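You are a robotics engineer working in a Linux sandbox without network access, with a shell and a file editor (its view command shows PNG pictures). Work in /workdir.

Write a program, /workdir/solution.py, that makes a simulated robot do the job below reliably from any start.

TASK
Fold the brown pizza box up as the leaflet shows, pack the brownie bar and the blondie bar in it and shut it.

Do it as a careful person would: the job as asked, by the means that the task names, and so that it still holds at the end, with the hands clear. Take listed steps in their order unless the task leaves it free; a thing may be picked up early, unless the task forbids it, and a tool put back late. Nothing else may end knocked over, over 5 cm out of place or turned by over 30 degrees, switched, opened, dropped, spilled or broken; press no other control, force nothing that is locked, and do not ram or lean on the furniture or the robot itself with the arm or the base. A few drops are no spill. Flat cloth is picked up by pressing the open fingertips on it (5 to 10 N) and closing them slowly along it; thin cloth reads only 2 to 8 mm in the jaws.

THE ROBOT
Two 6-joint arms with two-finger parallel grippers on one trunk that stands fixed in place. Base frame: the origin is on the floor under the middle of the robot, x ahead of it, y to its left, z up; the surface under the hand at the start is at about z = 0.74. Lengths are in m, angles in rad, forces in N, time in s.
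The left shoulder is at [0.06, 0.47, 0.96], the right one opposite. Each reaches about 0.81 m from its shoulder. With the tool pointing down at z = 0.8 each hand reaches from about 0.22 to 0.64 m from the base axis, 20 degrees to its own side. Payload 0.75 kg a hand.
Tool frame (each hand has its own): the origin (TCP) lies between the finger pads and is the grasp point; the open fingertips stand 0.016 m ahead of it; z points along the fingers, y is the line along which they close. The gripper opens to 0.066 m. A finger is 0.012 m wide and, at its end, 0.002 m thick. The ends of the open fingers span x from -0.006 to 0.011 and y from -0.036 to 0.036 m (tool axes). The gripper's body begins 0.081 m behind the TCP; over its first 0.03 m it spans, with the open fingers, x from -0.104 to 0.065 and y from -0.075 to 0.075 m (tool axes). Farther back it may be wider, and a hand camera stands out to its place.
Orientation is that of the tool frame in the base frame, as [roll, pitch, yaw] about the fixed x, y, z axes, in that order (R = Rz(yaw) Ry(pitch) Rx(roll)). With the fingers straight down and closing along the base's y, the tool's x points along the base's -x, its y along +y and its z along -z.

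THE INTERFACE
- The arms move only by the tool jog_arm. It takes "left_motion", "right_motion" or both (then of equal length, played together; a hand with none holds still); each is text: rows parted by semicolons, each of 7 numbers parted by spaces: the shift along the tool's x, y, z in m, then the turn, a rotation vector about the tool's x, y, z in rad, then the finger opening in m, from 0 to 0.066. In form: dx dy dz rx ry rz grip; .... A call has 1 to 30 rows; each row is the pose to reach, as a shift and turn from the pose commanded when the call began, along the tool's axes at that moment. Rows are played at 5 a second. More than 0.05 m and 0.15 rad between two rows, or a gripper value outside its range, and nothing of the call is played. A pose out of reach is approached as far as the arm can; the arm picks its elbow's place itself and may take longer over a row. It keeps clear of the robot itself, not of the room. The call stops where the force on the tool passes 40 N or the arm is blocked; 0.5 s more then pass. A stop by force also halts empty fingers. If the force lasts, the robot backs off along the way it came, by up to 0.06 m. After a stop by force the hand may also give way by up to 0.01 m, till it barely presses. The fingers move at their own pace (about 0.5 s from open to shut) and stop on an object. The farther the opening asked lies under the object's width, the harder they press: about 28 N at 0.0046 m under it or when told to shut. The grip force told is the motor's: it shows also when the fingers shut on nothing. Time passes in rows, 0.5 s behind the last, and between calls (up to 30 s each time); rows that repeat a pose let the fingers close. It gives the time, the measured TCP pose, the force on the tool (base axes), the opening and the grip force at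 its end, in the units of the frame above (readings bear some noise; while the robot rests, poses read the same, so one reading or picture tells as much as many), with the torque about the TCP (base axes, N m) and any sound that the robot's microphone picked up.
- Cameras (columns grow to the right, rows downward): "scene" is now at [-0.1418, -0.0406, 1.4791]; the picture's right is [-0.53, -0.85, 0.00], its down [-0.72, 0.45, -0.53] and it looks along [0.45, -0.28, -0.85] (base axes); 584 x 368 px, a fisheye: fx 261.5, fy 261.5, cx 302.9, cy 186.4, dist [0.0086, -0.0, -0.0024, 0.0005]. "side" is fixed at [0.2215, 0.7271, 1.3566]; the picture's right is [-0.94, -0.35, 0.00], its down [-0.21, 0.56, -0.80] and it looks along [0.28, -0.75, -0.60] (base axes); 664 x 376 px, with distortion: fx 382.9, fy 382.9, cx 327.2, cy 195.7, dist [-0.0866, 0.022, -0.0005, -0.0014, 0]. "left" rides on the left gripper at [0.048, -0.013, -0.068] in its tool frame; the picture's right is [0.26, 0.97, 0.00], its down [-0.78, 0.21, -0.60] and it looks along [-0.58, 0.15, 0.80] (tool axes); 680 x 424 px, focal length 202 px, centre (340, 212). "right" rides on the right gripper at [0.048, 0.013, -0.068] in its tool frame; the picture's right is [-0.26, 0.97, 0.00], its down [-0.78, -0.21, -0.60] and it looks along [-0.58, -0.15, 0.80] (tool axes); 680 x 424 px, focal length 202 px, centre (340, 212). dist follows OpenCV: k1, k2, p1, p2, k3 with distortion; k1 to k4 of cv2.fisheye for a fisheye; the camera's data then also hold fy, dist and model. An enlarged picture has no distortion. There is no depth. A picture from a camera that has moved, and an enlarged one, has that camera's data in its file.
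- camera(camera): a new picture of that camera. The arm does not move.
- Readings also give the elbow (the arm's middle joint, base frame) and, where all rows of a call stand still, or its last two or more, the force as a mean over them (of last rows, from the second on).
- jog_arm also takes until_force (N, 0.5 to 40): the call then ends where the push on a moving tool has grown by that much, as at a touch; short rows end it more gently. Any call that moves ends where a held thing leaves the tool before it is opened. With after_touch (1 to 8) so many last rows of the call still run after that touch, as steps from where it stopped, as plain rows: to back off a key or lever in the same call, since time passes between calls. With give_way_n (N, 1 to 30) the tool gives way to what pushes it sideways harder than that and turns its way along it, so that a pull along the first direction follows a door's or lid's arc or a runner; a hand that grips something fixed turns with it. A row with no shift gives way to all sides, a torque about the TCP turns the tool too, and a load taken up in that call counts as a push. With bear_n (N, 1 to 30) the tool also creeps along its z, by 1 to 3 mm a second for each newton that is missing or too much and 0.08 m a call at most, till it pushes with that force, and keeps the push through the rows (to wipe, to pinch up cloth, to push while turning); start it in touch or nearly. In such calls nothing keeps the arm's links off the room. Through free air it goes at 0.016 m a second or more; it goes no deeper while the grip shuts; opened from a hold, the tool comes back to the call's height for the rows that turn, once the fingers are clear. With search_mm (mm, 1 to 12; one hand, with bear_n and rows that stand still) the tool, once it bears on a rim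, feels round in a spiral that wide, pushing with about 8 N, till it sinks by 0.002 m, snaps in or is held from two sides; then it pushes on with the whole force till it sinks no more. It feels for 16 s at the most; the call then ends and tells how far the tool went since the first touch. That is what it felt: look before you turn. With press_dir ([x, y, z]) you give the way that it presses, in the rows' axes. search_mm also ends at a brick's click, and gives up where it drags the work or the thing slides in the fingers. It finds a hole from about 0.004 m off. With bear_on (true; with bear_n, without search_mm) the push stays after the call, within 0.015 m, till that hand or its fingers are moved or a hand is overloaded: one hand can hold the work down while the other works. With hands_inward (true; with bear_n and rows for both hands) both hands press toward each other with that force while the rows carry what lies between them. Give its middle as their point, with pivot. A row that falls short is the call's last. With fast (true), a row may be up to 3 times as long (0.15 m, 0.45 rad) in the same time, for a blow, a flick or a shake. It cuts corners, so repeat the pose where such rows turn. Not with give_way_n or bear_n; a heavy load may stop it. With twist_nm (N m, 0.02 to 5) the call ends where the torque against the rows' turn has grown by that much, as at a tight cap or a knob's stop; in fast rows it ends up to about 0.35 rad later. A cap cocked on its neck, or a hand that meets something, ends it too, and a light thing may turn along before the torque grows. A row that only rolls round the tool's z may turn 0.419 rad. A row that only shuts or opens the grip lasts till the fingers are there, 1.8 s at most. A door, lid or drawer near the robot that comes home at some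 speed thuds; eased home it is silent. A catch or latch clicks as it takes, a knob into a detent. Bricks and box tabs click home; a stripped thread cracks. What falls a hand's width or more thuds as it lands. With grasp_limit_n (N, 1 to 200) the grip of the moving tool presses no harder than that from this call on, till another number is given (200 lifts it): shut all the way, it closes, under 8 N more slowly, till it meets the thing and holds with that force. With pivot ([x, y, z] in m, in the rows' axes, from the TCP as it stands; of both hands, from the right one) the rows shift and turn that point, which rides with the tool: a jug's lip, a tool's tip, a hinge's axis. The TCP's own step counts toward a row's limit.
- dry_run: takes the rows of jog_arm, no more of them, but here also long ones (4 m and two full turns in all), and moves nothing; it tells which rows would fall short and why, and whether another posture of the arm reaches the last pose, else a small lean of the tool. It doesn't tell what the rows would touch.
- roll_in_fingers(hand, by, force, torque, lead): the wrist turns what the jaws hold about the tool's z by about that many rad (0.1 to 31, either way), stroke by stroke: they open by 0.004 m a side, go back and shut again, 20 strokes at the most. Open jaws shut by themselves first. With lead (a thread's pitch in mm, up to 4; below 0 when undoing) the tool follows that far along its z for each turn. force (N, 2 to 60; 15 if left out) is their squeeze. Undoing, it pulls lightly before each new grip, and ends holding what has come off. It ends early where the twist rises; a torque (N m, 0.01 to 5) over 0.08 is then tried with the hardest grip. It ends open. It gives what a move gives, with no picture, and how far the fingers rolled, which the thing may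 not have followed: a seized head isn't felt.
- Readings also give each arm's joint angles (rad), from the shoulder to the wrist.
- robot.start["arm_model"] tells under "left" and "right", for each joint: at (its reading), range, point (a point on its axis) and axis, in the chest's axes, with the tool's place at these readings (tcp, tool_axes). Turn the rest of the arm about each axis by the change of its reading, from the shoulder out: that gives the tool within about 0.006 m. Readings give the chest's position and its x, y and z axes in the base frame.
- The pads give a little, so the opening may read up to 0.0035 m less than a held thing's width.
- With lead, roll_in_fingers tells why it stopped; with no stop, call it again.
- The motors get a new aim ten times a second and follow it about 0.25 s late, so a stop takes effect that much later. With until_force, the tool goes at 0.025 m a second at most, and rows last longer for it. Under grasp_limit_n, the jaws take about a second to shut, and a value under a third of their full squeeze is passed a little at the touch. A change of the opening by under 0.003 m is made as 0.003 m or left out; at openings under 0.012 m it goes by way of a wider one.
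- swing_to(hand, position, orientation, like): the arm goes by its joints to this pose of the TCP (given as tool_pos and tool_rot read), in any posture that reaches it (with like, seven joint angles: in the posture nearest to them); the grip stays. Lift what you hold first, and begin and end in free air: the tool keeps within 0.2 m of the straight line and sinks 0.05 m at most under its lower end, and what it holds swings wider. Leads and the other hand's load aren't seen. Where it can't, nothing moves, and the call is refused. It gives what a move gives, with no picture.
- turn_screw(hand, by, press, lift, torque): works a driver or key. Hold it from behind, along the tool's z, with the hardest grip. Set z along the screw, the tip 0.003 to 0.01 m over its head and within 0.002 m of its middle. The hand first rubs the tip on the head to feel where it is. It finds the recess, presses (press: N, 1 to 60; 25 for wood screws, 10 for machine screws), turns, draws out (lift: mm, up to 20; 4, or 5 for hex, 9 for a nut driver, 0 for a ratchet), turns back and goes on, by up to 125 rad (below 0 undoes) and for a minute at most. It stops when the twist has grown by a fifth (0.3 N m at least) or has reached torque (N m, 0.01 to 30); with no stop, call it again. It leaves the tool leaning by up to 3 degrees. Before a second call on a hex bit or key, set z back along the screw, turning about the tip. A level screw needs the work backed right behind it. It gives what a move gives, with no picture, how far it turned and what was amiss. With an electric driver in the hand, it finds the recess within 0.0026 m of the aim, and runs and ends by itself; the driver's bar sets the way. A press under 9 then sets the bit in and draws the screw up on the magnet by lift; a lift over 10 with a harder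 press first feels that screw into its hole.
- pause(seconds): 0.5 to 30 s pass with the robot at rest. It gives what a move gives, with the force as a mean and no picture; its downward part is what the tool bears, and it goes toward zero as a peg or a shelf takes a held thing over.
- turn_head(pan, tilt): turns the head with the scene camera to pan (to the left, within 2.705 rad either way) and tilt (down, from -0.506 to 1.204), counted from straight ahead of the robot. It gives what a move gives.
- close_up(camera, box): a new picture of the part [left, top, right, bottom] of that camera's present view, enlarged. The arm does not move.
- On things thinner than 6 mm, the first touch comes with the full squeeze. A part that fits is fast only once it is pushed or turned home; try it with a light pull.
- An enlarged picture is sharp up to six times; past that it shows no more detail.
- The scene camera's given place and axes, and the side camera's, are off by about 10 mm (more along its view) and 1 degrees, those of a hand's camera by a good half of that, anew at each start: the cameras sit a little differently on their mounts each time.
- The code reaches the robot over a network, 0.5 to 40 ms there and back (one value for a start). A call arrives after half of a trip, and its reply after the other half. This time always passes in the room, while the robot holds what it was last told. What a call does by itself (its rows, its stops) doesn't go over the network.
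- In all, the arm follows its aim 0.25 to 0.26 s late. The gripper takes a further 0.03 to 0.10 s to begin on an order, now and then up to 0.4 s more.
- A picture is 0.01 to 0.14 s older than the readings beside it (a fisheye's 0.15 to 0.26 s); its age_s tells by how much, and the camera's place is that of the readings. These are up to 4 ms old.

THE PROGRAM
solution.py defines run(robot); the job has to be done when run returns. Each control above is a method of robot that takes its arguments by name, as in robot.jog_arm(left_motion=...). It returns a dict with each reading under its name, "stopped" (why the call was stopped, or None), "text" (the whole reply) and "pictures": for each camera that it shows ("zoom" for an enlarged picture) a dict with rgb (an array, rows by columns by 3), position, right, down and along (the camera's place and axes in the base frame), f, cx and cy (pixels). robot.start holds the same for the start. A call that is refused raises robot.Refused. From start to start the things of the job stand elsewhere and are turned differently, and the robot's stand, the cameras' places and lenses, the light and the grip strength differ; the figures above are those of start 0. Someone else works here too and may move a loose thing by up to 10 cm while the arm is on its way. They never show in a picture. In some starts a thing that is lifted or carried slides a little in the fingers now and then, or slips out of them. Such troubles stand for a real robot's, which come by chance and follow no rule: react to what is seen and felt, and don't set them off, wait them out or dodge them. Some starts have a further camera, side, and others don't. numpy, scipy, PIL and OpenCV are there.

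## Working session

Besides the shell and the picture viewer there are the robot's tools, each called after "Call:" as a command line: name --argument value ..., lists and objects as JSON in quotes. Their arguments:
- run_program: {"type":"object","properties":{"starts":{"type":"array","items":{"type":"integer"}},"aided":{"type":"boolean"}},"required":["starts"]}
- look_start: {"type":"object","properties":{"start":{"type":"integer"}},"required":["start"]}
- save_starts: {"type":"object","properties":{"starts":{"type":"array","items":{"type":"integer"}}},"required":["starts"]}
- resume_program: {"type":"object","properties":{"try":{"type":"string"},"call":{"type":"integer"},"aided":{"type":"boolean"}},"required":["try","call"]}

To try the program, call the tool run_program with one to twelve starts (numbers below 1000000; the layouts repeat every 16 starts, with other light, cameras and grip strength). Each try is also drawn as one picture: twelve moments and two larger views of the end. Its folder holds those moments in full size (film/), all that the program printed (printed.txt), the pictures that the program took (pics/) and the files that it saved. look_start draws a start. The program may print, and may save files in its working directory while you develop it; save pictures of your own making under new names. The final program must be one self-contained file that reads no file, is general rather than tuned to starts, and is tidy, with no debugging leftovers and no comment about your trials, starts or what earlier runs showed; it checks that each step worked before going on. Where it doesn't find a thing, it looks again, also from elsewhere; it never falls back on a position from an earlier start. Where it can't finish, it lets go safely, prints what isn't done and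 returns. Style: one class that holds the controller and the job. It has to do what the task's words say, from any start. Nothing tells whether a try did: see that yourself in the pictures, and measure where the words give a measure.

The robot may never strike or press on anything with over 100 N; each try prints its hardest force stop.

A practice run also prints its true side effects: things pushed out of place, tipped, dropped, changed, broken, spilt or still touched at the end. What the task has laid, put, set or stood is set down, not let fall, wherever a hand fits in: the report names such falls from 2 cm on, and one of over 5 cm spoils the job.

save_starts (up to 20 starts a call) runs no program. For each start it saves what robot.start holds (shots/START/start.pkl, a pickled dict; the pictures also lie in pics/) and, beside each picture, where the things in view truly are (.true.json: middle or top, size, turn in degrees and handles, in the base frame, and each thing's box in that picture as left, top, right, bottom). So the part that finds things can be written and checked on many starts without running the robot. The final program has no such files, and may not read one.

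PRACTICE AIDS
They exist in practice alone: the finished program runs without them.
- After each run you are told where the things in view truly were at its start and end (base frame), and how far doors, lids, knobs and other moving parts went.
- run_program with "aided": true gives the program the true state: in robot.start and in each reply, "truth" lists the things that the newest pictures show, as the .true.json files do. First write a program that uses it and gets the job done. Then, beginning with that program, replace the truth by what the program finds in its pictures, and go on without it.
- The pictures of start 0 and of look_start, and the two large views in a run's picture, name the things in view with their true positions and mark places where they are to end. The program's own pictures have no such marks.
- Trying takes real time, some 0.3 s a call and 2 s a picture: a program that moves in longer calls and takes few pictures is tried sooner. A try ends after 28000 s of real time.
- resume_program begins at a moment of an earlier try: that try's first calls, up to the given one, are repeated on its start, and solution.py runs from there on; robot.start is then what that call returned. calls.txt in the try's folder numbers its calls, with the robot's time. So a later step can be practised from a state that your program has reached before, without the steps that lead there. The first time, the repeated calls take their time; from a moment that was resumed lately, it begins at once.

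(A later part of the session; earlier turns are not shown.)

```bash
cd /workdir; sed -n 1,520p job.py
```

```text
"""Folds a flat pizza box, packs two bars into it and shuts it.

Lengths are in mm and fold angles in degrees. The box's frame has its origin under the middle of
the floor panel, u across the blank (away from the robot), v toward the lid and z up.
"""
import itertools
import re
from types import SimpleNamespace

import cv2
import numpy as np
from scipy.ndimage import gaussian_filter1d, map_coordinates
from scipy.optimize import least_squares
from scipy.spatial import cKDTree
from scipy.spatial.transform import Rotation

U, V, Z = np.eye(3)
NONE = np.zeros(3)
TABLE = 740.0

# The arms: joint ranges, and how the soft joints sag, stick and yield.
JOINT_LOW = np.array([-3.05, -1.81, 0.33, -3.05, -1.83, -3.05])
JOINT_HIGH = np.array([3.05, 1.22, 3.1, 3.05, 2.2, 3.05])
JOINT_SAG = np.array([0, 17, 11, 0, 2, 0]) * 1e-3
JOINT_STICK = np.array([6, 14, 8, 5, 5, 6]) * 1e-3
JOINT_STIFFNESS = np.array([75.0, 250, 240, 70, 90, 30])
FLANGE = np.array([[0.0, 0, 1], [0, 1, 0], [-1, 0, 0]])
OPEN = 66.0
TIP = np.array([1.5, 0, 16])
UPRIGHT = np.array([0, 0, 0, 0, 1.5, 0])
HAND = np.array([(x, y * side, z) for x, y, z in ((66, 28, -64), (66, 28, -100), (35, 75, -81), (-104, 22, -81)) for side in (-1, 1)])
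PLATE = (180, 833)

# The blank: panel -> (parent, outline). The outline's first and last corners lie on its hinge.
CARD = 1.8
PANELS = {
    'floor': (None, [(-91, -94.6), (91, -94.6), (91, 94.6), (-91, 94.6)]),
    'front': ('floor', [(-91, -94.6), (-91, -146.6), (91, -146.6), (91, -94.6)]),
    'top': ('front', [(-88.5, -146.6), (-88.5, -151.3), (88.5, -151.3), (88.5, -146.6)]),
    'inner': ('top', [(-88.5, -151.3), (-85.5, -202.3), (-67, -202.3), (-66, -204.5), (-33, -204.5),
                      (-32, -202.3), (32, -202.3), (33, -204.5), (66, -204.5), (67, -202.3),
                      (85.5, -202.3), (88.5, -151.3)]),
    'back': ('floor', [(91, 94.6), (91, 146.7), (-91, 146.7), (-91, 94.6)]),
    'lid': ('back', [(87.6, 146.7), (87.6, 329.3), (-87.6, 329.3), (-87.6, 146.7)]),
    'flap': ('lid', [(83.5, 329.3), (71.5, 374.3), (-71.5, 374.3), (-83.5, 329.3)]),
    'far side': ('floor', [(91, -92.1), (143, -92.1), (143, 92.1), (91, 92.1)]),
    'far front ear': ('far side', [(93, -92.1), (93, -152.5), (131.5, -152.5), (141.5, -133), (141.5, -92.1)]),
    'far back ear': ('far side', [(141.5, 92.1), (141.5, 130), (131.5, 149), (93, 149), (93, 92.1)]),
    'far wing': ('lid', [(87.6, 151.5), (96, 153), (106, 159.5), (114, 168), (122, 181), (132.5, 201),
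                         (132.5, 307.3), (87.6, 325)]),
}
PANELS.update({name.replace('far', 'near'): (parent.replace('far', 'near'), [(-u, v) for u, v in outline[::-1]])
               for name, (parent, outline) in PANELS.items() if 'far' in name})
SLOTS = [np.array([(31.5 * k, -89), (68.5 * k, -92.5)]) for k in (-1, 1)]
SIDES = {'near': -1, 'far': 1}

# Where both arms reach the walls, and the lid, best: x, y and turn.
WALL_WORK = np.array([399.0, 8, 4])
LID_WORK = np.array([415.0, -35, 10])
GAZES = ((0.05, 0.95), (-0.35, 0.95), (0.35, 0.95))
# The way of the finger that swings the lid over: its distance from the hinge, the back wall's and the lid's angle.
LID_SWING = ((168, 40, 10), (168, 50, 12), (165, 60, 16), (160, 70, 22), (100, 76, 24), (52, 83, 26), (54, 90, 30),
             (56, 91, 36), (60, 91, 45), (64, 91, 51), (68, 91, 57), (72, 90, 64))

BAR = np.array([121.0, 51, 20])
BARS = ('brownie', 'blondie')


class Setback(Exception):
    """A move was stopped, or a step did not work."""


def sin(degrees):
    return np.sin(np.radians(degrees))


def cos(degrees):
    return np.cos(np.radians(degrees))


def unit(vector):
    return vector / np.linalg.norm(vector, axis=-1, keepdims=True)


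def dot(first, second):
    return np.sum(first * second, -1)


def spin(vector):
    """The rotation matrix of a rotation vector."""
    return cv2.Rodrigues(np.asarray(vector, float))[0]


def turn(axis, degrees):
    return spin(axis * np.radians(degrees))


def spin_of(matrix):
    return Rotation.from_matrix(matrix).as_rotvec()


def tool_axes(fingers, closing):
    """The tool's axes with the fingers along one direction, closing as nearly as may be along another."""
    z = unit(np.asarray(fingers, float))
    y = unit(closing - z * (z @ closing))
    return np.column_stack([np.cross(y, z), y, z])


def forward(joints, sign):
    """The TCP, the tool's axes and the TCP's Jacobian (m per rad) of the arm on that side."""
    point, axes, hinges = np.array([60, 470.0 * sign, 960]), np.eye(3), []
    links = ((-sign * Z, NONE), (V, (60, 0, 300)), (V, (300, 0, 0)), (-sign * U, NONE), (V, NONE),
             (-sign * U, (199.7, 0, 0)))
    for angle, (axis, link) in zip(joints - [0, 0, np.pi / 2, 0, 0, 0], links):
        hinges.append((axes @ axis, point))
        axes = axes @ spin(axis * angle)
        point = point + axes @ link
    directions, places = np.array(hinges).transpose(1, 0, 2)
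    return point, axes @ FLANGE, np.cross(directions, point - places).T / 1000


def inverse(point, axes, sign, near):
    """The joint angles, nearest to the given ones, that put the tool there."""
    wrist = point - axes[:, 2] * 199.7 - [60, 470 * sign, 960]
    upper, kink = np.hypot(60, 300), np.arctan2(60, 300)
    reach = np.clip(np.linalg.norm(wrist), 50, upper + 299.99)
    waist = -sign * np.arctan2(wrist[1], wrist[0])
    shoulder = np.arccos(unit(wrist)[2]) - np.arccos((upper ** 2 + reach ** 2 - 9e4) / (2 * upper * reach)) - kink
    elbow = np.pi - np.arccos((upper ** 2 + 9e4 - reach ** 2) / (600 * upper)) + kink
    rest = (spin(-sign * waist * Z) @ spin((shoulder + elbow - np.pi / 2) * V)).T @ axes @ FLANGE.T
    postures = [np.array([waist, shoulder, elbow, -sign * np.arctan2(k * rest[1, 0], -k * rest[2, 0]),
                          k * np.arccos(np.clip(rest[0, 0], -1, 1)), -sign * np.arctan2(k * rest[0, 1], k * rest[0, 2])])
                for k in (1, -1)]
    return min(postures, key=lambda joints: abs(joints - near).sum())


def project(view, points):
    """Pixel places of points given in the base frame; NaN behind the camera."""
    x, y, z = np.moveaxis((points - view.place) @ view.axes, -1, 0)
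    z = np.where(z > 5, z, np.nan)
    x, y = x / z, y / z
    if view.fisheye is not None:
        radius = np.hypot(x, y) + 1e-9
        angle = np.arctan(radius)
        scale = angle * np.polyval([*view.fisheye[::-1], 1], angle ** 2) / radius
        x, y = x * scale, y * scale
    return np.stack([x, y], -1) * view.focal + view.centre


def sample(image, pixels):
    """A one-channel picture's values at pixel places; 0 outside it."""
    pixels = np.nan_to_num(pixels, nan=-9.0) - 0.5
    return map_coordinates(image, [pixels[..., 1], pixels[..., 0]], order=1)


def panel_poses(box, angles):
    """The rotations and the shifts that carry the panels from the flat blank to the base frame."""
    poses = {'floor': (turn(Z, box[2]), np.array([box[0], box[1], TABLE]))}
    for name, (parent, outline) in PANELS.items():
        if parent:
            first, last = (np.array([*outline[k], CARD / 2]) for k in (0, -1))
            fold = turn(unit(first - last), angles.get(name, 0))
            axes, shift = poses[parent]
            poses[name] = axes @ fold, axes @ (first - fold @ first) + shift
    return [np.array(part) for part in zip(*poses.values())]


def blank_map():
    """The number of the panel at each place of the flat blank, at half a mm a cell; 0 beside it."""
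    cells = np.zeros((1600, 800), np.uint8)
    for number, (_, outline) in enumerate(PANELS.values(), 1):
        cv2.fillPoly(cells, [np.int32((np.array(outline) + (200, 400)) * 32 - 8)], number, shift=4)
    return cells


def blank_edges():
    """Points along the blank's cuts and creases: panel number, place, direction and whether a crease."""
    rows = []
    for number, (name, (parent, outline)) in enumerate(PANELS.items()):
        hinges = [np.array([line[0], line[-1]]) for owner, line in PANELS.values() if owner == name] + SLOTS
        corners = np.array(outline, float)
        for k, (first, last) in enumerate(zip(corners, np.roll(corners, -1, 0))):
            count = int(np.linalg.norm(last - first) / 5)
            for part in (np.arange(count) + 1) / (count + 1):
                place = first + (last - first) * part
                if not any((place > hinge.min(0) - 3).all() and (place < hinge.max(0) + 3).all() for hinge in hinges):
                    rows.append((number, *place, CARD / 2, *unit(last - first), 0, parent and k == len(corners) - 1))
    rows = np.array(rows, float)
    return SimpleNamespace(panel=rows[:, 0].astype(int), place=rows[:, 1:4], along=rows[:, 4:7], crease=rows[:, 7] > 0)


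BLANK, EDGES = blank_map(), blank_edges()
PARENTS = np.array([list(PANELS).index(parent or name) for name, (parent, _) in PANELS.items()])


def blank_panel(places):
    """The panel's number (from 1) at places of the flat blank."""
    cells = np.clip(np.nan_to_num((places[..., :2] + (200, 400)) * 2), 0, (799, 1599)).astype(int)
    return BLANK[cells[..., 1], cells[..., 0]]


def first_panel(poses, eye, points):
    """Which panel the rays from the eye through points meet first (-1: none), and how far behind them."""
    rays, lengths = unit(points - eye), np.linalg.norm(points - eye, axis=-1)
    panel, depth = np.full(len(points), -1), np.full(len(points), np.inf)
    for number, (axes, shift) in enumerate(zip(*poses)):
        start, ways = (eye - shift) @ axes, rays @ axes
        far = (CARD / 2 - start[2]) / np.where(abs(ways[:, 2]) > 1e-6, ways[:, 2], 1e-6)
        hit = (far > 0) & (far < depth) & (blank_panel(start + ways * far[:, None]) == number + 1)
        panel[hit], depth[hit] = number, far[hit]
    return panel, depth - lengths


def peaks(scores, offsets, floor):
    """For each row of scores, where its best lies and whether that is a clear inner peak."""
    best = scores.argmax(1)
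    return offsets[best], (scores.max(1) > floor) & (best > 0) & (best < len(offsets) - 1)


def across(pixels, ahead, seen):
    """The distances of seen places from the lines through pixels and the pixels ahead of them."""
    way, gap = unit(ahead - pixels), seen - pixels
    return np.nan_to_num(gap[:, 0] * way[:, 1] - gap[:, 1] * way[:, 0])


class PizzaBoxPacker:
    """Drives both arms through the whole job."""

    def __init__(self, robot):
        self.robot = robot
        self.reading = robot.start
        self.box = WALL_WORK
        self.angles = {name: 0.0 for name in PANELS if name != 'floor'}
        self.packed = {}
        self.left, self.right = self.arms = [self.new_arm('left', 1), self.new_arm('right', -1)]

    # ------------------------------------------------------------------ arms

    def new_arm(self, name, sign):
        arm = SimpleNamespace(name=name, sign=sign, offsets=np.zeros(6), mount=np.zeros(6),
                              grip=1000 * self.reading[name + '_grip_width'])
        self.restart(arm)
        return arm

    def restart(self, arm):
        """Drops an arm's queued rows and plans on from where it stands."""
        arm.aim, arm.rows, arm.force, arm.way = self.joints(arm), [], NONE, np.zeros(6)
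        arm.sent = arm.aim - JOINT_SAG

    def other(self, arm):
        return self.left if arm is self.right else self.right

    def call(self, control, **arguments):
        reply = getattr(self.robot, control)(**arguments)
        if 'left_tool_pos' in reply:
            self.reading = reply
        return reply

    def joints(self, arm):
        """The joint angles as read, refined by the finer reading of the tool's pose."""
        axes = Rotation.from_euler('xyz', self.reading[arm.name + '_tool_rot']).as_matrix()
        coarse = np.delete(self.reading[arm.name + '_joint angles'], 2)
        return inverse(1000 * np.array(self.reading[arm.name + '_tool_pos']), axes, arm.sign, coarse)

    def box_frame(self, box=None):
        x, y, yaw = self.box if box is None else box
        return np.array([x, y, TABLE]), turn(Z, yaw)

    def pose(self, arm, tip=NONE, joints=None):
        """Where a point of the tool is, and the tool's axes, in the box's frame."""
        point, axes, _ = forward((self.joints(arm) if joints is None else joints) + arm.offsets, arm.sign)
        origin, frame = self.box_frame()
        return (point + axes @ tip - origin) @ frame, frame.T @ axes

    def solve(self, arm, point, axes, near=None):
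        origin, frame = self.box_frame()
        near = arm.aim if near is None else near
        joints = inverse(origin + frame @ point, frame @ axes, arm.sign, near + arm.offsets) - arm.offsets
        if (joints < JOINT_LOW).any() or (joints > JOINT_HIGH).any():
            self.note(f'REACH {arm.name} {point} {joints}')
            raise Setback('a pose is out of reach')
        return joints

    def queue(self, arm, joints, grip, force):
        """Adds a row whose command makes up for the joints' sag and friction and adds a push."""
        arm.way = np.clip(arm.way + (joints - arm.aim) / 0.002, -1, 1)
        arm.aim, arm.grip, arm.force = joints, grip, force
        torque = forward(joints, arm.sign)[2].T @ self.box_frame()[1] @ force
        last = arm.rows[-1][0] if arm.rows else arm.sent
        command = joints - JOINT_SAG + JOINT_STICK * arm.way + torque / JOINT_STIFFNESS
        (start, start_axes, _), (end, end_axes, _) = forward(last, arm.sign), forward(command, arm.sign)
        rows = 1 + int(max(np.linalg.norm(end - start) / 44, np.linalg.norm(spin_of(start_axes.T @ end_axes)) / 0.146))
        arm.rows += [(row, grip) for row in np.linspace(last, command, rows + 1)[1:]]

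    def line(self, arm, point=None, axes=None, tip=TIP, grip=None, force=NONE, step=20.0, rows=1):
        """Queues a straight move of a point of the tool; what is left out stays as it is."""
        start, start_axes = self.pose(arm, tip, arm.aim)
        start_grip, start_force = arm.grip, arm.force
        shift = NONE if point is None else point - start
        twist = NONE if axes is None else spin_of(start_axes.T @ axes)
        widen = 0 if grip is None else grip - start_grip
        rows = int(np.ceil(max(rows, np.linalg.norm(shift) / step, np.linalg.norm(twist) / 0.12,
                               np.linalg.norm(force - start_force) / 4)))
        for part in np.arange(1, rows + 1) / rows:
            now = start_axes @ spin(twist * part)
            self.queue(arm, self.solve(arm, start + shift * part - now @ tip, now), start_grip + widen * part,
                       start_force + (force - start_force) * part)

    def swing(self, arm, point, axes, tip=TIP, grip=None):
        """Queues a move by the joints through free air."""
        start = arm.aim
        goal = self.solve(arm, point - axes @ tip, axes, near=UPRIGHT)
        places = [forward(start + (goal - start) * part, arm.sign) for part in np.linspace(0, 1, 6)]
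        effort = max(max(np.linalg.norm(b[0] - a[0]) / 28, np.linalg.norm(spin_of(a[1].T @ b[1])) / 0.115)
                     for a, b in zip(places, places[1:]))
        rows = int(5 * effort) + 1
        for part in np.arange(1, rows + 1) / rows:
            self.queue(arm, start + (goal - start) * part, arm.grip if grip is None else grip, NONE)

    def motion(self, arm, count):
        """So many of an arm's queued rows as text for jog_arm."""
        start, start_axes, _ = forward(arm.sent, arm.sign)
        texts = []
        for joints, grip in (arm.rows + arm.rows[-1:] * count)[:count]:
            point, axes, _ = forward(joints, arm.sign)
            row = (*(point - start) @ start_axes / 1000, *spin_of(start_axes.T @ axes), np.clip(grip, 0, OPEN) / 1000)
            texts.append(' '.join(f'{value:.6f}' for value in row))
        return '; '.join(texts)

    def play(self, **options):
        """Plays the queued rows of both arms together. They go on where the jaws merely lost something."""
        while moving := [arm for arm in self.arms if arm.rows]:
            count = min(30, max(len(arm.rows) for arm in moving))
            motions = {arm.name + '_motion': self.motion(arm, count) for arm in moving}
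            stop = self.call('jog_arm', **motions, **options)['stopped']
            if not stop:
                for arm in moving:
                    arm.sent, arm.rows = arm.rows[:count][-1][0], arm.rows[count:]
            elif 'held thing' in stop and (row := re.search(r'row (\d+)', stop)):
                for arm in self.arms:
                    rows = arm.rows[int(row[1]) - 1:] or arm.rows[-1:] or [(arm.sent, arm.grip)]
                    arm.sent = self.joints(arm) - JOINT_SAG
                    arm.rows = [((arm.sent + rows[0][0]) / 2, rows[0][1]), *rows]
            else:
                for arm in self.arms:
                    self.restart(arm)
                raise Setback(stop)

    def settle(self, *arms, tries=2):
        """Plays the rows, which end in free air, and corrects what the arms fell short by."""
        goals = [arm.aim for arm in arms]
        pending = list(zip(arms, goals))
        for _ in range(tries):
            for arm, goal in pending:
                self.queue(arm, goal, arm.grip, NONE)
            self.play()
            for arm, _ in pending:
                reached = self.joints(arm)
                arm.sent, arm.aim = arm.sent + reached - arm.aim, reached
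            pending = [(arm, goal) for arm, goal in pending
                       if np.linalg.norm(self.pose(arm, TIP)[0] - self.pose(arm, TIP, goal)[0]) > 1.5]
            if not pending:
                break

    def facing(self, arm, fingers, closing):
        """Tool axes with the jaws along that line and the camera on the shoulder's side."""
        axes = tool_axes(fingers, closing)
        return axes if axes[:, 0] @ self.homeward(arm) > 0 else axes @ turn(Z, 180)

    def homeward(self, arm):
        """The level direction from the box to an arm's shoulder, in the box's frame."""
        origin, frame = self.box_frame()
        return unit((np.array([60, 470 * arm.sign, TABLE]) - origin) @ frame)

    def within_reach(self, arm, point, axes):
        """A place for the fingertips, drawn toward the shoulder as far as it takes to keep the elbow bent."""
        origin, frame = self.box_frame()
        for step in range(0, 200, 5):
            place = point + step * self.homeward(arm)
            if inverse(origin + frame @ (place - axes @ TIP), frame @ axes, arm.sign, UPRIGHT)[2] > 0.48:
                break
        return place

    def rise(self, arm, height):
        point, axes = self.pose(arm, TIP, arm.aim)
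        for level in np.linspace(point[2], height, 1 + max(0, int(np.ceil((height - point[2]) / 40))))[1:]:
            above = np.array([*point[:2], level])
            self.line(arm, self.within_reach(arm, above, axes) if level > 70 else above)

    def skyline(self, first, last):
        """How high the box stands near the way between two points."""
        axes, shifts = (part[EDGES.panel] for part in panel_poses(NONE, self.angles))
        points = np.einsum('nij,nj->ni', axes, EDGES.place) + shifts
        gaps = np.linalg.norm(points[:, None, :2] - np.linspace(first, last, 12)[:, :2], axis=2).min(1)
        return np.max(points[gaps < 70, 2], initial=TABLE) - TABLE

    def travel(self, arm, point, axes, tip=TIP, grip=None, height=90):
        """Queues a move up, over the box and down to a pose."""
        if height >= 90:
            height = max(height, self.skyline(self.pose(arm, TIP, arm.aim)[0], point) + 35)
        self.rise(arm, height)
        above = point + Z * max(0, height - point[2]) + axes @ (TIP - tip)
        self.swing(arm, self.within_reach(arm, above, axes), axes, grip=grip)
        self.line(arm, point, axes, tip)

    def park(self, *arms):
        origin, frame = self.box_frame()
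        for arm in arms:
            point = (np.array([320, 330 * arm.sign, TABLE + 260]) - origin) @ frame
            self.travel(arm, point, frame.T @ tool_axes(-Z, V), grip=OPEN, height=130)
        self.play()

    def stand_by(self, arm):
        """Takes a hand up and back toward its shoulder, out of the other's way."""
        self.travel(arm, np.array([20, 200 * arm.sign, 140.0]), self.facing(arm, -Z - 0.15 * self.homeward(arm), U))
        self.play()

    def limit_grip(self, arm, newtons):
        self.play()
        self.line(arm)
        self.play(grasp_limit_n=newtons)

    def withdraw(self):
        """Lets go of whatever the hands touch, setting a held bar down first, and parks them."""
        for arm in self.arms:
            arm.rows = []
        for arm in self.arms:
            self.line(arm, rows=2)
            point, axes = self.pose(arm, TIP)
            if arm.grip < 1 and self.holds_bar(arm):
                self.line(arm, point - (point[2] - 10) * Z, step=6)
            if point[2] < 200:
                self.line(arm, grip=min(arm.grip + 25, OPEN) if arm.grip > 1 or not self.holds_bar(arm) else OPEN, rows=4)
                self.line(arm, self.pose(arm, TIP, arm.aim)[0] - 55 * axes[:, 2], step=12)
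            self.limit_grip(arm, 200)
        self.park(*self.arms)

    # ---------------------------------------------------------------- seeing

    def camera_pose(self, arm, joints, offsets, mount):
        """A hand camera's place and its axes (right, down, along) in the base frame."""
        point, axes, _ = forward(joints + offsets, arm.sign)
        place, camera = self.camera_mount(arm, mount)
        return point + axes @ place, axes @ camera

    def camera_mount(self, arm, mount):
        axes = tool_axes((-0.5767, 0.153 * arm.sign, 0.8025), np.array([0.2562 * arm.sign, 0.9666, 0]))
        return (np.array([47.5, -12.6 * arm.sign, -68]) + mount[:3],
                spin(mount[3:]) @ np.column_stack([axes[:, 1], -axes[:, 0], axes[:, 2]]))

    def view(self, picture):
        return SimpleNamespace(
            rgb=picture['rgb'].astype(np.float32), place=1000 * np.array(picture['position']),
            axes=np.column_stack([picture['right'], picture['down'], picture['along']]),
            focal=np.array([picture['f'], picture.get('fy', picture['f'])]),
            centre=np.array([picture['cx'], picture['cy']]),
            fisheye=picture['dist'] if picture.get('model') == 'fisheye' else None)

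    def hand_view(self, arm):
        view = self.view(self.call('camera', camera=arm.name)['pictures'][arm.name])
        view.joints = self.joints(arm)
        view.place, view.axes = self.camera_pose(arm, view.joints, arm.offsets, arm.mount)
        return view

    def match_edges(self, view, box, angles, reach):
        """Finds the box's visible edges in a view, each within so many steps of where it should be.

        A step is a pixel, or 0.9 mm if that is more. An edge shows as a change of colour against the
        table, as a dark groove where it is a flat crease, as a light line where it is cut and faces up,
        and otherwise as a change of shade.
        """
        poses = axes, shifts = panel_poses(box, angles)
        own = axes[EDGES.panel]
        points = np.einsum('nij,nj->ni', own, EDGES.place) + shifts[EDGES.panel]
        along, normal = np.einsum('nij,nj->ni', own, EDGES.along), own[:, :, 2]
        outward, rays = np.cross(along, normal), unit(points - view.place)
        pixel = np.linalg.norm(points - view.place, axis=1) / view.focal[0]
        step = np.maximum(pixel, 0.9)[:, None]
        sideways = unit(np.cross(rays, along))
        sideways *= np.sign(dot(sideways, outward) + 1e-9)[:, None]
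        (inner, inner_gap), (outer, outer_gap) = (first_panel(poses, view.place, points + k * sideways * (2.5 * step + 1))
                                                  for k in (-1, 1))
        faces = axes[:, :, 2] * np.sign(dot(view.place - shifts, axes[:, :, 2]))[:, None]
        level = (outer >= 0) & (dot(faces[outer], faces[EDGES.panel]) > cos(10)) & (abs(outer_gap) < 12)
        joined = EDGES.crease & (outer == PARENTS[EDGES.panel])
        topmost = ~EDGES.crease & (outward[:, 2] > 0.6) & (dot(outward, rays) < -0.6) & (outer_gap > -2)
        topmost &= (inner == EDGES.panel) | (inner_gap > 0) & ((inner >= 0) | (outer < 0))
        usable = topmost | (inner == EDGES.panel) & (joined | (outer_gap > -2) & ~level)
        usable &= np.linalg.norm(np.cross(rays, along), axis=1) > 0.3
        topmost &= outer >= 0
        skin = CARD / 2 * np.where(joined[:, None], unit(faces[EDGES.panel] + faces[outer] + 1e-9),
                                   normal * (np.sign(dot(sideways, normal)) * ~topmost)[:, None])

        offsets = np.arange(-reach - 4, reach + 4.1, 0.5)
        lines = (points + skin)[:, None] + (sideways * step)[:, None] * offsets[:, None]
        pixels = project(view, lines[:, :, None] + along[:, None, None] * np.linspace(-2, 2, 5)[:, None])
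        red, blue = (sample(view.rgb[..., k], pixels) + 4 for k in (0, 2))
        hand = (red < 40) | (red < 135) & (red < 1.15 * blue)
        lit = gaussian_filter1d(1.0 * hand.any(2), 2, axis=1) < 0.02
        light, brown = np.log(red).mean(2), np.log(red / blue).mean(2)

        def slope(profile, width):
            return gaussian_filter1d(profile, width, axis=1, order=1, mode='nearest')

        scores = np.select([kind[:, None] for kind in (outer < 0, topmost, level)],
                           [-16 * slope(brown, 2), -50 * slope(slope(light, 1.5), 1.5), 250 * slope(slope(light, 3), 3)],
                           30 * abs(slope(light, 2))) * lit
        usable &= lit[:, len(offsets) // 2]
        found, clear = peaks(scores[:, 8:-8] * np.exp(-0.5 * (offsets[8:-8] / reach) ** 2), offsets[8:-8], 0.3)
        clear &= usable
        return SimpleNamespace(
            panel=EDGES.panel[clear], along=EDGES.along[clear], scale=(pixel / step[:, 0])[clear],
            expected=np.bincount(EDGES.panel[usable], minlength=len(PANELS)),
            place=(EDGES.place + np.einsum('nji,nj->ni', own, skin))[clear],
            seen=project(view, points + skin + sideways * step * found[:, None])[clear])

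    def fit(self, view, box, angles, spreads, reaches):
        """Fits the box to a view. Spreads tell how far the box, the camera and the named folds may be off."""
        folds = [name for name in spreads if name in PANELS]
        spread = np.array([*spreads['box'], *np.repeat(spreads['camera'], 3), *(spreads[name] for name in folds)])
```

```bash
cd /workdir; sed -n 520,980p job.py
```

```text
        spread = np.array([*spreads['box'], *np.repeat(spreads['camera'], 3), *(spreads[name] for name in folds)])

        def state(change):
            change = change * spread
            moved = SimpleNamespace(**{**vars(view), 'place': view.place + change[3:6],
                                       'axes': spin(np.radians(change[6:9])) @ view.axes})
            return moved, box + change[:3], {**angles, **{
                name: angles[name] + more for name, more in zip(folds, change[9:])}}

        def misses(change):
            moved, *shape = state(change)
            axes, shifts = (part[edges.panel] for part in panel_poses(*shape))
            pixels, ahead = (project(moved, np.einsum('nij,nj->ni', axes, places) + shifts)
                             for places in (edges.place, edges.place + edges.along))
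            return across(pixels, ahead, edges.seen) * edges.scale

        change = np.zeros(len(spread))
        for reach in reaches:
            edges = self.match_edges(*state(change), reach)
            for scale in (reach / 2, reach / 4):
                miss = misses(change)
                weight = 0.5 / (scale * np.sqrt(1 + (miss / scale) ** 2))
                slopes = np.array([(misses(change + step) - miss) * 100 * weight for step in np.eye(len(spread)) / 100])
                doubt = np.linalg.inv(slopes @ slopes.T + np.eye(len(spread)))
                change = change - doubt @ (slopes @ (miss * weight) + change)
        moved, found_box, found_angles = state(change)
        good = np.bincount(edges.panel[abs(misses(change)) < 1.2], minlength=len(PANELS))
        return SimpleNamespace(view=moved, box=found_box, angles=found_angles, good=good, expected=edges.expected,
                               score=good.sum() - 0.25 * edges.expected.sum(),
                               sure=good.sum() > max(50, 0.5 * edges.expected.sum()),
                               doubt=dict(zip(['x', 'y', 'yaw', *range(6), *folds], np.sqrt(np.diag(doubt)) * spread)))

    def from_above(self, view, height, centre, span, cell):
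        """A level square of a view, rows along y and columns along x: its places, and how light, how
        yellow and how red they are against the bare table."""
        places = np.dstack(np.meshgrid(*[np.arange(-span, span + 0.1, cell)] * 2)) + centre[:2]
        pixels = project(view, np.dstack([places, np.full(places.shape[:2], TABLE + height)]))
        white = np.median(view.rgb[view.rgb[..., 2] >= np.percentile(view.rgb[..., 2], 85)], 0)
        red, green, blue = ((sample(view.rgb[..., k], pixels) + 3) / white[k] for k in range(3))
        return SimpleNamespace(places=places, cell=cell, light=red, yellow=np.log(green / blue), red=np.log(red / green))

    def best_cover(self, top, evidence, shape, radius, yaws):
        """The score, and the place and turn, at which a shape covers the evidence best."""
        cells = int(radius / top.cell)
        grid = np.dstack(np.meshgrid(*[np.arange(-cells, cells + 1) * top.cell] * 2))
        padded = cv2.copyMakeBorder(np.float32(evidence), *[cells] * 4, cv2.BORDER_CONSTANT)
        found = []
        for yaw in yaws:
            weights = np.float32(shape(grid @ turn(Z, yaw)[:2, :2]))
            _, score, _, (column, row) = cv2.minMaxLoc(cv2.matchTemplate(padded, weights, cv2.TM_CCORR))
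            found.append((score / weights[weights > 0].sum(), *top.places[row, column], yaw))
        score, *place = max(found)
        return score, np.array(place)

    def find_box(self, view, turns):
        """The place and turn at which the box, as far as it is folded, best covers what is brown in a view."""
        top = self.from_above(view, 0, WALL_WORK, 600, 4)
        evidence = np.clip((top.yellow + top.red - 0.25) * 6, -1, 1) * (top.light > 0.38)
        origin, frame = self.box_frame()
        points = origin + (top.places - WALL_WORK[:2]).reshape(-1, 2) @ frame[:, :2].T
        shown = first_panel(panel_poses(self.box, self.angles), view.place, points)[0].reshape(evidence.shape) >= 0
        score, box = self.best_cover(top, evidence, lambda places: sample(1.0 * shown, places / 4 + 150.5), 400,
                                     self.box[2] + np.arange(-turns, turns + 1, 2))
        self.note(f'box {score:.2f} {box}')
        return box if score > 0.3 else None

    def find_bar(self, view, name, centre, span, cell):
        """The place and turn of a bar near a centre in a view, or None."""
        def shape(places):
            beyond = (abs(places) - BAR[:2] / 2).max(-1)
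            return np.clip(0.5 - beyond / cell, 0, 1) * 2 - (beyond < 14)

        top = self.from_above(view, BAR[2], centre, span, cell)
        if name == 'brownie':
            evidence = (top.light > 0.12) & (top.light < 0.55) & (top.red > 0.22) & (top.red > top.yellow)
        else:
            evidence = (top.light > 0.5) & (top.yellow > 0.42) & (top.yellow > 1.3 * top.red)
        score, place = self.best_cover(top, evidence, shape, 85, np.arange(-90, 90, cell))
        self.note(f'{name} {score:.2f} {place}')
        return place if score > 0.5 else None

    def finger_outline(self):
        """Points on the open fingertips' outline in the tool's frame, their directions and their side."""
        rows = []
        for side in (-1, 1):
            near, far = np.array([6.17, OPEN / 2, 16]), np.array([-3.26, OPEN / 2, 16])
            outer, back = np.array([0.206, 0.435, -1]), np.array([-0.377, 0.11, -1])
            for first, last, count in ((near + 2.9 * V + 28 * outer, near + 2.9 * V + 1.5 * outer, 14),
                                       (near - 1.4 * U, far + 1.4 * U, 8), (far + 1.5 * back, far + 40 * back, 14)):
                rows += [(*place * (1, side, 1), *unit(last - first) * (1, side, 1), side)
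                         for place in np.linspace(first, last, count)]
        rows = np.array(rows)
        return rows[:, :3], rows[:, 3:6], rows[:, 6:]

    def find_fingers(self, arm, views):
        """Finds the fingertips in a hand's pictures; returns their miss as a function of the camera's mount."""
        places, along, side = self.finger_outline()
        bright = np.minimum(np.max([view.rgb[..., 0] for view in views], 0), 160)

        def outline(mount, shifts=NONE):
            place, axes = self.camera_mount(arm, mount)
            view = SimpleNamespace(**{**vars(views[0]), 'place': place, 'axes': axes})
            pixels, ahead = project(view, places - shifts), project(view, places + along - shifts)
            return pixels, ahead, unit(ahead - pixels)[..., ::-1] * (-1, 1) * side

        shifts = np.stack(np.meshgrid(*[np.arange(-18, 19, 1.5)] * 3), -1).reshape(-1, 1, 3)
        pixels, _, normals = outline(np.zeros(6), shifts)
        contrast = sample(bright, pixels + 3 * normals) - sample(bright, pixels - 3 * normals)
        mount = np.append(shifts[contrast.sum(1).argmax(), 0], NONE)
        for reach in (5, 3, 2):
            pixels, _, normals = outline(mount)
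            offsets = np.arange(-reach - 3, reach + 3.1, 0.25)
            profile = sample(bright, pixels[:, None] + normals[:, None] * offsets[:, None])
            found, clear = peaks(gaussian_filter1d(profile, 3, axis=1, order=1)[:, 12:-12], offsets[12:-12], 3)
            seen = pixels + normals * found[:, None]

            def misses(mount):
                return across(*outline(mount)[:2], seen)[clear]

            mount = least_squares(lambda mount: np.append(misses(mount), mount[3:] * 50), mount, loss='soft_l1',
                                  f_scale=0.4, x_scale='jac').x
        if np.sum(abs(misses(mount)) < 1) < 40:
            raise Setback(f'the {arm.name} camera does not show its fingertips')
        arm.mount = mount
        return misses

    def adjust(self, sights, fingers):
        """Fits the joints' offsets, the cameras' mounts and the box's place to where the cameras saw themselves."""
        def misses(values):
            origin, frame = self.box_frame(values[24:])
            rows = []
            for arm, (offsets, mount) in zip(self.arms, values[:24].reshape(2, 2, 6)):
                rows += [offsets / 0.035, mount / np.repeat((5, 0.01), 3), fingers[arm.name](mount)]
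                for joints, seen_place, seen_axes in sights[arm.name]:
                    place, axes = self.camera_pose(arm, joints, offsets, mount)
                    rows += [(place + 100 * axes[:, 2] - origin - frame @ (seen_place + 100 * seen_axes[:, 2])) / 0.7,
                             spin_of(axes.T @ frame @ seen_axes) / 0.003]
            return np.concatenate(rows)

        start = np.concatenate([part for arm in self.arms for part in (arm.offsets, arm.mount)] + [self.box])
        result = least_squares(misses, start, loss='soft_l1', f_scale=1.5, x_scale='jac', max_nfev=12)
        for arm, (offsets, mount) in zip(self.arms, result.x[:24].reshape(2, 2, 6)):
            arm.offsets, arm.mount = offsets, mount
        self.box = result.x[24:]
        self.note(f'adjusted {result.cost:.0f} {[len(seen) for seen in sights.values()]}')
        return result.cost / sum(map(len, sights.values()))

    def scene_views(self):
        """Pictures of the table, with the head turned another way each time."""
        for pan, tilt in GAZES:
            self.call('turn_head', pan=pan, tilt=tilt)
            self.call('pause', seconds=0.6)
            yield self.view(self.call('camera', camera='scene')['pictures']['scene'])

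    def survey(self, turns):
        """Finds the box roughly, with the hands out of the way."""
        self.park(*self.arms)
        for view in self.scene_views():
            if (box := self.find_box(view, turns)) is not None:
                self.box = box
                return
        raise Setback('the box is nowhere to be seen')

    def calibrate(self):
        """Looks at the flat blank from several postures to learn where the hands truly are."""
        sights, fingers = {}, {}
        origin, frame = self.box_frame()
        centre = (np.array([390, 20, TABLE]) - origin) @ frame
        for arm in self.arms:
            sights[arm.name], views = [], []
            home = self.homeward(arm)
            for back, aside, height, lean, roll in ((40, 0, 190, 0, 0), (90, 50, 130, 15, 40), (30, -60, 120, 15, -40),
                                                    (120, -30, 110, 30, -20), (20, 40, 100, 25, 10), (130, 0, 120, -5, 0)):
                axes = self.facing(arm, -Z * cos(lean) - home * sin(lean), np.cross(Z, home)) @ turn(Z, roll)
                self.swing(arm, centre + back * home + aside * np.cross(Z, home) + height * Z, axes, grip=OPEN)
                self.settle(arm, tries=1)
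                views.append(self.hand_view(arm))
            self.park(arm)
            fingers[arm.name] = self.find_fingers(arm, views)
            for view in views:
                view.place, view.axes = self.camera_pose(arm, view.joints, arm.offsets, arm.mount)
                fit = self.fit(view, self.box, self.angles, {'box': (0, 0, 0), 'camera': (25, 4)}, (40, 30, 20, 12, 6, 3, 2))
                self.note(f'{fit.good.sum()} of {fit.expected.sum()}')
                if fit.sure:
                    sights[arm.name].append((view.joints, (fit.view.place - origin) @ frame, frame.T @ fit.view.axes))
        if min(map(len, sights.values())) < 3 or self.adjust(sights, fingers) > 20:
            raise Setback('the views of the blank do not agree')

    def interpret(self, view, ranges, slack):
        """The best fit of the box to a view, with the named folds anywhere in their ranges."""
        spreads = {'box': (slack, slack, slack / 3), 'camera': (2, 0.4),
                   **{name: 3 for name, angle in self.angles.items() if angle}, **{name: 10 for name in ranges}}
        best = self.fit(view, self.box, self.angles, spreads, (3 * slack, 1.5 * slack, 4, 2))
        for name, (low, high) in ranges.items():
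            fits = [self.fit(view, best.box, {**best.angles, name: angle}, spreads, (8, 4, 2))
                    for angle in np.linspace(low, high, 2 + int(high - low) // 14)]
            best = max(best, *fits, key=lambda fit: fit.score)
        return best

    def locate(self, arm, ranges=None, slack=5):
        view = self.hand_view(arm)
        fit = self.interpret(view, ranges or {}, slack)
        self.note_fit(view, fit, ranges, slack)
        if fit.sure:
            moved = fit.view.place - view.place + 100 * (fit.view.axes - view.axes)[:, 2]
            self.box, self.angles = fit.box - (*moved[:2], 0), fit.angles
        return fit

    def look(self, arm, ranges=None, slack=5, height=130):
        home = self.homeward(arm)
        self.travel(arm, 50 * home + height * Z, self.facing(arm, -Z - 0.15 * home, np.cross(Z, home)), grip=OPEN)
        self.settle(arm, tries=1)
        return self.locate(arm, ranges, slack)

    def hover(self, arm, point, axes, tip=TIP, grip=None, ranges=None):
        """Goes to a place near the work and finds the box anew from there."""
        self.travel(arm, point, axes, tip, grip)
        self.settle(arm, tries=1)
        return self.locate(arm, ranges)

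    def find_anew(self, folds):
        """Finds the box again, and how far the named folds stand."""
        self.survey(30)
        for arm in self.arms:
            self.look(arm, {name: (-10, 100) for name in folds}, slack=12, height=180)
            self.park(arm)

    def on_panel(self, name, spot, angles=None):
        """Where a spot of the flat blank now is in the box's frame, and how its panel is turned."""
        axes, shift = (part[list(PANELS).index(name)] for part in panel_poses(NONE, {**self.angles, **(angles or {})}))
        return axes @ (*spot, CARD / 2) + shift - TABLE * Z, axes

    # --------------------------------------------------------------- folding

    def hold(self, arm, u, v, lean, force=25, closing=U):
        """Presses the floor of the box on the table with shut fingers."""
        if arm.force.any() and np.linalg.norm(self.pose(arm, TIP)[0] - (u, v, 0)) < 20:
            return
        axes = self.facing(arm, -np.array([*lean, 1]), closing)
        self.travel(arm, np.array([u, v, 15.0]), axes, grip=0, height=15 if arm.force.any() else 90)
        self.settle(arm, tries=1)
        self.line(arm, np.array([u, v, 4.0]), step=6)
        self.line(arm, force=-force * Z)
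        self.play()

    def drag(self, goal, *spots):
        """Slides the box to a goal, with a finger of either hand pressed on it."""
        for _ in range(3):
            if np.linalg.norm(goal[:2] - self.box[:2]) < 9 and abs(goal[2] - self.box[2]) < 2.5:
                return
            for arm, v in zip(self.arms, spots):
                for u, lean in itertools.product((0, 25, 50, 75), np.outer((0.3, 0.45, 0.12), self.homeward(arm))):
                    if self.comfortable(arm, np.array([u, v, 0]), self.facing(arm, -Z - lean, U)):
                        break
                self.hold(arm, u, v, lean[:2], force=6)
            start, holds = self.box, [self.pose(arm, TIP, arm.aim) for arm in self.arms]
            steps = int(max(np.linalg.norm(goal[:2] - start[:2]) / 6, abs(goal[2] - start[2]) / 1.5)) + 1
            for part in np.arange(1, steps + 1) / steps:
                self.box = start + (goal - start) * part
                for arm, (point, axes) in zip(self.arms, holds):
                    way = unit(point - self.pose(arm, TIP, arm.aim)[0])
                    self.queue(arm, self.solve(arm, point - axes @ TIP, axes), 0, 2.5 * way - 6 * Z)
            for arm in self.arms:
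                self.let_go(arm)
            self.play()
            self.stand_by(self.right)
            if not self.look(self.left, slack=12).sure:
                raise Setback('the box did not follow the fingers')
            self.stand_by(self.left)

    def let_go(self, arm, height=90):
        self.line(arm, rows=2)
        self.rise(arm, height)

    def hook(self, arm, inward, lean):
        """Tool axes and fingertip corner for catching an edge with the inside of the outer finger."""
        along = np.cross(Z, inward)
        along = along * np.sign(along @ self.homeward(arm))
        skew = unit(inward - 0.25 * along)
        fingers = unit(-Z * cos(lean) - np.cross(np.cross(skew, along), skew) * sin(lean) + 0.11 * skew)
        axes = self.facing(arm, fingers, unit(skew + 0.11 * Z))
        return axes, np.array([6.2 if axes[2, 0] < 0 else -3.3, -np.sign(axes[:, 1] @ inward) * OPEN / 2, 16])

    def catch(self, arm, edge, inward, corner, push):
        """Slides a fingertip over the table against a flat panel's edge and presses on it, so that friction
        can lift the panel. Returns where the fingertip then is."""
        holder = self.other(arm)
        self.line(arm, edge - 8 * inward + 8 * Z, tip=corner, step=12)
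        self.line(arm, edge - 8 * inward - 4 * Z, tip=corner, step=4)
        self.play()
        arm.aim = self.joints(arm)
        level = self.pose(arm, corner)[0][2] * Z
        self.note(f'level {level[2]:.1f}')
        self.line(arm, edge + 3 * inward + level, tip=corner, force=4 * inward - 2 * Z, step=2.5)
        self.play()
        self.note('caught', arm, corner, edge)
        arm.aim = self.joints(arm)
        self.line(arm, force=push * inward - 2 * Z, rows=4)
        self.line(holder, force=holder.force[2] * Z - 0.5 * push * inward, rows=4)
        return self.pose(arm, corner)[0]

    def pry(self, arm, ranges, edge, inward, radius, lean):
        """Gets a flat panel off the table. Friction carries it up and leaves it ajar; a second, lighter
        stroke then has its edge on the face of the finger."""
        axes, corner = self.hook(arm, inward, lean)
        holder, pressing = self.other(arm), self.other(arm).force
        for attempt in range(7):
            spot, push = edge + np.cross(Z, inward) * 5 * (attempt % 3), 14.0 + min(attempt, 3)
            outside = spot - 8 * inward
            self.travel(arm, outside + 55 * Z, axes, corner, OPEN, height=55 if attempt else 90)
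            self.settle(arm, tries=1)
            self.locate(arm, ranges)
            if sum(self.angles[name] for name in ranges) > 15:
                return
            start = self.catch(arm, spot, inward, corner, push)
            for rise in (1, 2, 3.5, 5.5, 8, 11, 14, 17, 20, 23):
                angle = np.degrees(np.arcsin(rise / radius))
                goal = start + radius * (1 - cos(angle)) * inward + rise * Z
                self.line(arm, goal, tip=corner, force=push * (cos(angle) * inward - sin(angle) * Z) + min(3, rise / 8) * Z)
            self.play()
            self.note('lift', arm, corner, goal)
            self.line(holder, force=pressing - 2 * inward, rows=3)
            self.line(arm, goal + 2 * Z, tip=corner, rows=3)
            self.line(arm, outside + goal[2] * Z, tip=corner)
            self.line(arm, outside, tip=corner, step=8)
            self.line(arm, edge + 2 * inward, tip=corner, step=5)
            for angle in np.arange(8, 69, 6):
                goal = edge + (radius * (1 - cos(angle)) + 2) * inward + max(0, radius * sin(angle) - 9) * Z
                self.line(arm, goal, tip=corner, force=np.interp(angle, (25, 70), (7, 2)) * inward, step=6)
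            self.play()
            self.note('scoop', arm, corner, goal)
            self.line(holder, force=pressing)
            self.line(arm, outside + goal[2] * Z, tip=corner)
        raise Setback('a panel would not come off the table')

    def bend(self, name, goal, peak, stroke):
        """Bends a crease to a peak, farther if need be, until it springs back to about its goal."""
        for attempt in itertools.count():
            if self.angles[name] > goal - 5:
                return
            if attempt == 3:
                raise Setback(f'the {name} does not stay up')
            stroke(name, peak)
            if self.angles[name] > 0.75 * goal:
                peak += min(goal - self.angles[name], 8)

    def pry_side(self, name):
        sign = SIDES[name.split()[0]]
        arm, v = self.left if sign > 0 else self.right, 57 - 7 * sign
        self.stand_by(arm)
        self.hold(self.other(arm), -70 * sign, v, (-0.05 - 0.27 * sign, 0.08 - 0.55 * sign), force=30)
        self.pry(arm, {name: (0, 45)}, np.array([143.0 * sign, v, 0]), -sign * U, 52, 23 + 9 * sign)

    def crease_side(self, name, peak):
        """Bends a side wall far over and holds it there, so that it springs back to about upright."""
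        which = name.split()[0]
        sign = SIDES[which]
        arm = self.left if sign > 0 else self.right
        if arm.force.any():
            self.stand_by(arm)
        self.hold(self.other(arm), *((-20, -70, (-0.12, -0.4)) if sign > 0 else (45, 70, (-0.1, 0.55))))
        inward, hinge = -sign * U, np.array([91.0 * sign, 62 * arm.sign, CARD / 2])
        axes, corner = self.hook(arm, inward, 23 + 9 * sign)

        def wall(angle, radius=38):
            return hinge + radius * (sin(angle) * Z - cos(angle) * inward) - sin(angle) * inward - cos(angle) * Z

        self.hover(arm, wall(15, 62) + 50 * Z, axes, corner, OPEN)
        self.line(arm, wall(15, 60), axes, corner)
        for angle in np.linspace(30, 125, 12):
            self.line(arm, wall(angle), tip=corner)
        self.settle(arm, tries=1)
        self.note('125', arm, corner, wall(125))
        self.line(arm, wall(peak), tip=corner, rows=3)
        self.settle(arm, tries=3)
        self.call('pause', seconds=4)
        self.note('peak', arm, corner, wall(peak))
        self.line(arm, wall(105), tip=corner)
        self.line(arm, wall(60, 42), tip=corner)
        self.rise(arm, 90)
        self.settle(arm, tries=1)
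        self.locate(arm, {name: (65, 100), which + ' front ear': (-30, 0), which + ' back ear': (-30, 0)})

    def raise_sides(self):
        if max(self.angles.values()) < 45:
            self.drag(WALL_WORK, 85, -130)
        for name in ('near side', 'far side'):
            if self.angles[name] < 15:
                self.pry_side(name)
        for name in ('far side', 'near side'):
            self.bend(name, 85, 141, self.crease_side)

    def pinch_fold(self, arm, name, spot, fingers, camera, peak, seconds=4):
        """Pinches a panel at a spot and bends it over its hinge, so that it springs back to 0.6 of that."""
        def grasp(angle, back=0):
            point, axes = self.on_panel(name, spot, {name: angle})
            return point - back * (axes @ jaws)[:, 2], axes @ jaws

        jaws = tool_axes(fingers, np.cross(fingers, camera))
        self.hover(arm, *grasp(self.angles[name], 55), grip=36)
        start = self.angles[name]
        self.line(arm, *grasp(start), step=12)
        self.line(arm, grip=0)
        self.line(arm, rows=3)
        for angle in np.linspace(start, peak, int(peak - start) // 6 + 1):
            self.line(arm, *grasp(angle))
        self.play()
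        self.call('pause', seconds=seconds)
        self.note('peak', arm, TIP, grasp(peak)[0])
        for angle in np.linspace(peak, 0.6 * peak, 10):
            self.line(arm, *grasp(angle))
        self.line(arm, grip=OPEN / 2)
        self.line(arm, rows=2)
        self.line(arm, *grasp(0.6 * peak, 60), grip=OPEN)
        self.settle(arm, tries=1)
        self.locate(arm, {name: (0.4 * peak, 0.7 * peak)})

    def fold_ear(self, name, peak):
        which, end, _ = name.split()
        arm, sign = self.right if end == 'front' else self.left, SIDES[which]
        if end == 'front':
            self.hold(self.left, 45, 70, (-0.1, 0.55))
        else:
            self.stand_by(arm)
            self.clamp(6 - 62 * sign)
        self.pinch_fold(arm, name, (119 * sign, 127 * arm.sign), -sign * U, sign * arm.sign * V, peak)
        if end == 'back':
            self.stand_by(arm)
            self.unclamp()

    def fold_front_ears(self):
        for which in SIDES:
            self.bend(which + ' front ear', 75, 135, self.fold_ear)

    def raise_front(self):
        arm = self.right
        self.hold(self.left, 45, 70, (-0.1, 0.55))
        if self.angles['front'] > 30:
            return
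        self.pry(arm, {'inner': (0, 40), 'front': (0, 25), 'top': (0, 20)}, np.array([76, -202.3, 0]), V, 54, 8)
        axes = self.facing(arm, -Z + 0.55 * V, V)
        corner = TIP - V * np.sign(axes[1, 1]) * OPEN / 2
        self.line(arm, np.array([0, -215.0, 55]), axes, corner)
        self.line(arm, np.array([0, -212.0, 5]), tip=corner, step=10)
        self.line(arm, np.array([0, -178.0, 7]), tip=corner, step=8)
        for angle in range(12, 91, 6):
            self.line(arm, np.array([0, -95.5 - 72 * cos(angle), 72 * sin(angle)]), tip=corner, force=V * angle / 70)
        self.settle(arm, tries=1)
        self.call('pause', seconds=3)
        self.note('front up', arm, corner)
        self.line(arm, np.array([0, -135.0, 65]), tip=corner)
        self.line(arm, np.array([0, -185.0, 65]), tip=corner)
        self.rise(arm, 125)
        self.settle(arm, tries=1)
        self.locate(arm, {'front': (0, 65), 'inner': (0, 40), 'top': (0, 20)})
        if self.angles['front'] < 30:
            raise Setback('the front wall did not come up')

    def roll_inner_wall(self):
        """One finger pushes the inner wall up and over while the other comes down behind the front wall."""
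        arm, crease = self.right, np.array([55, -92.3, 55])
```

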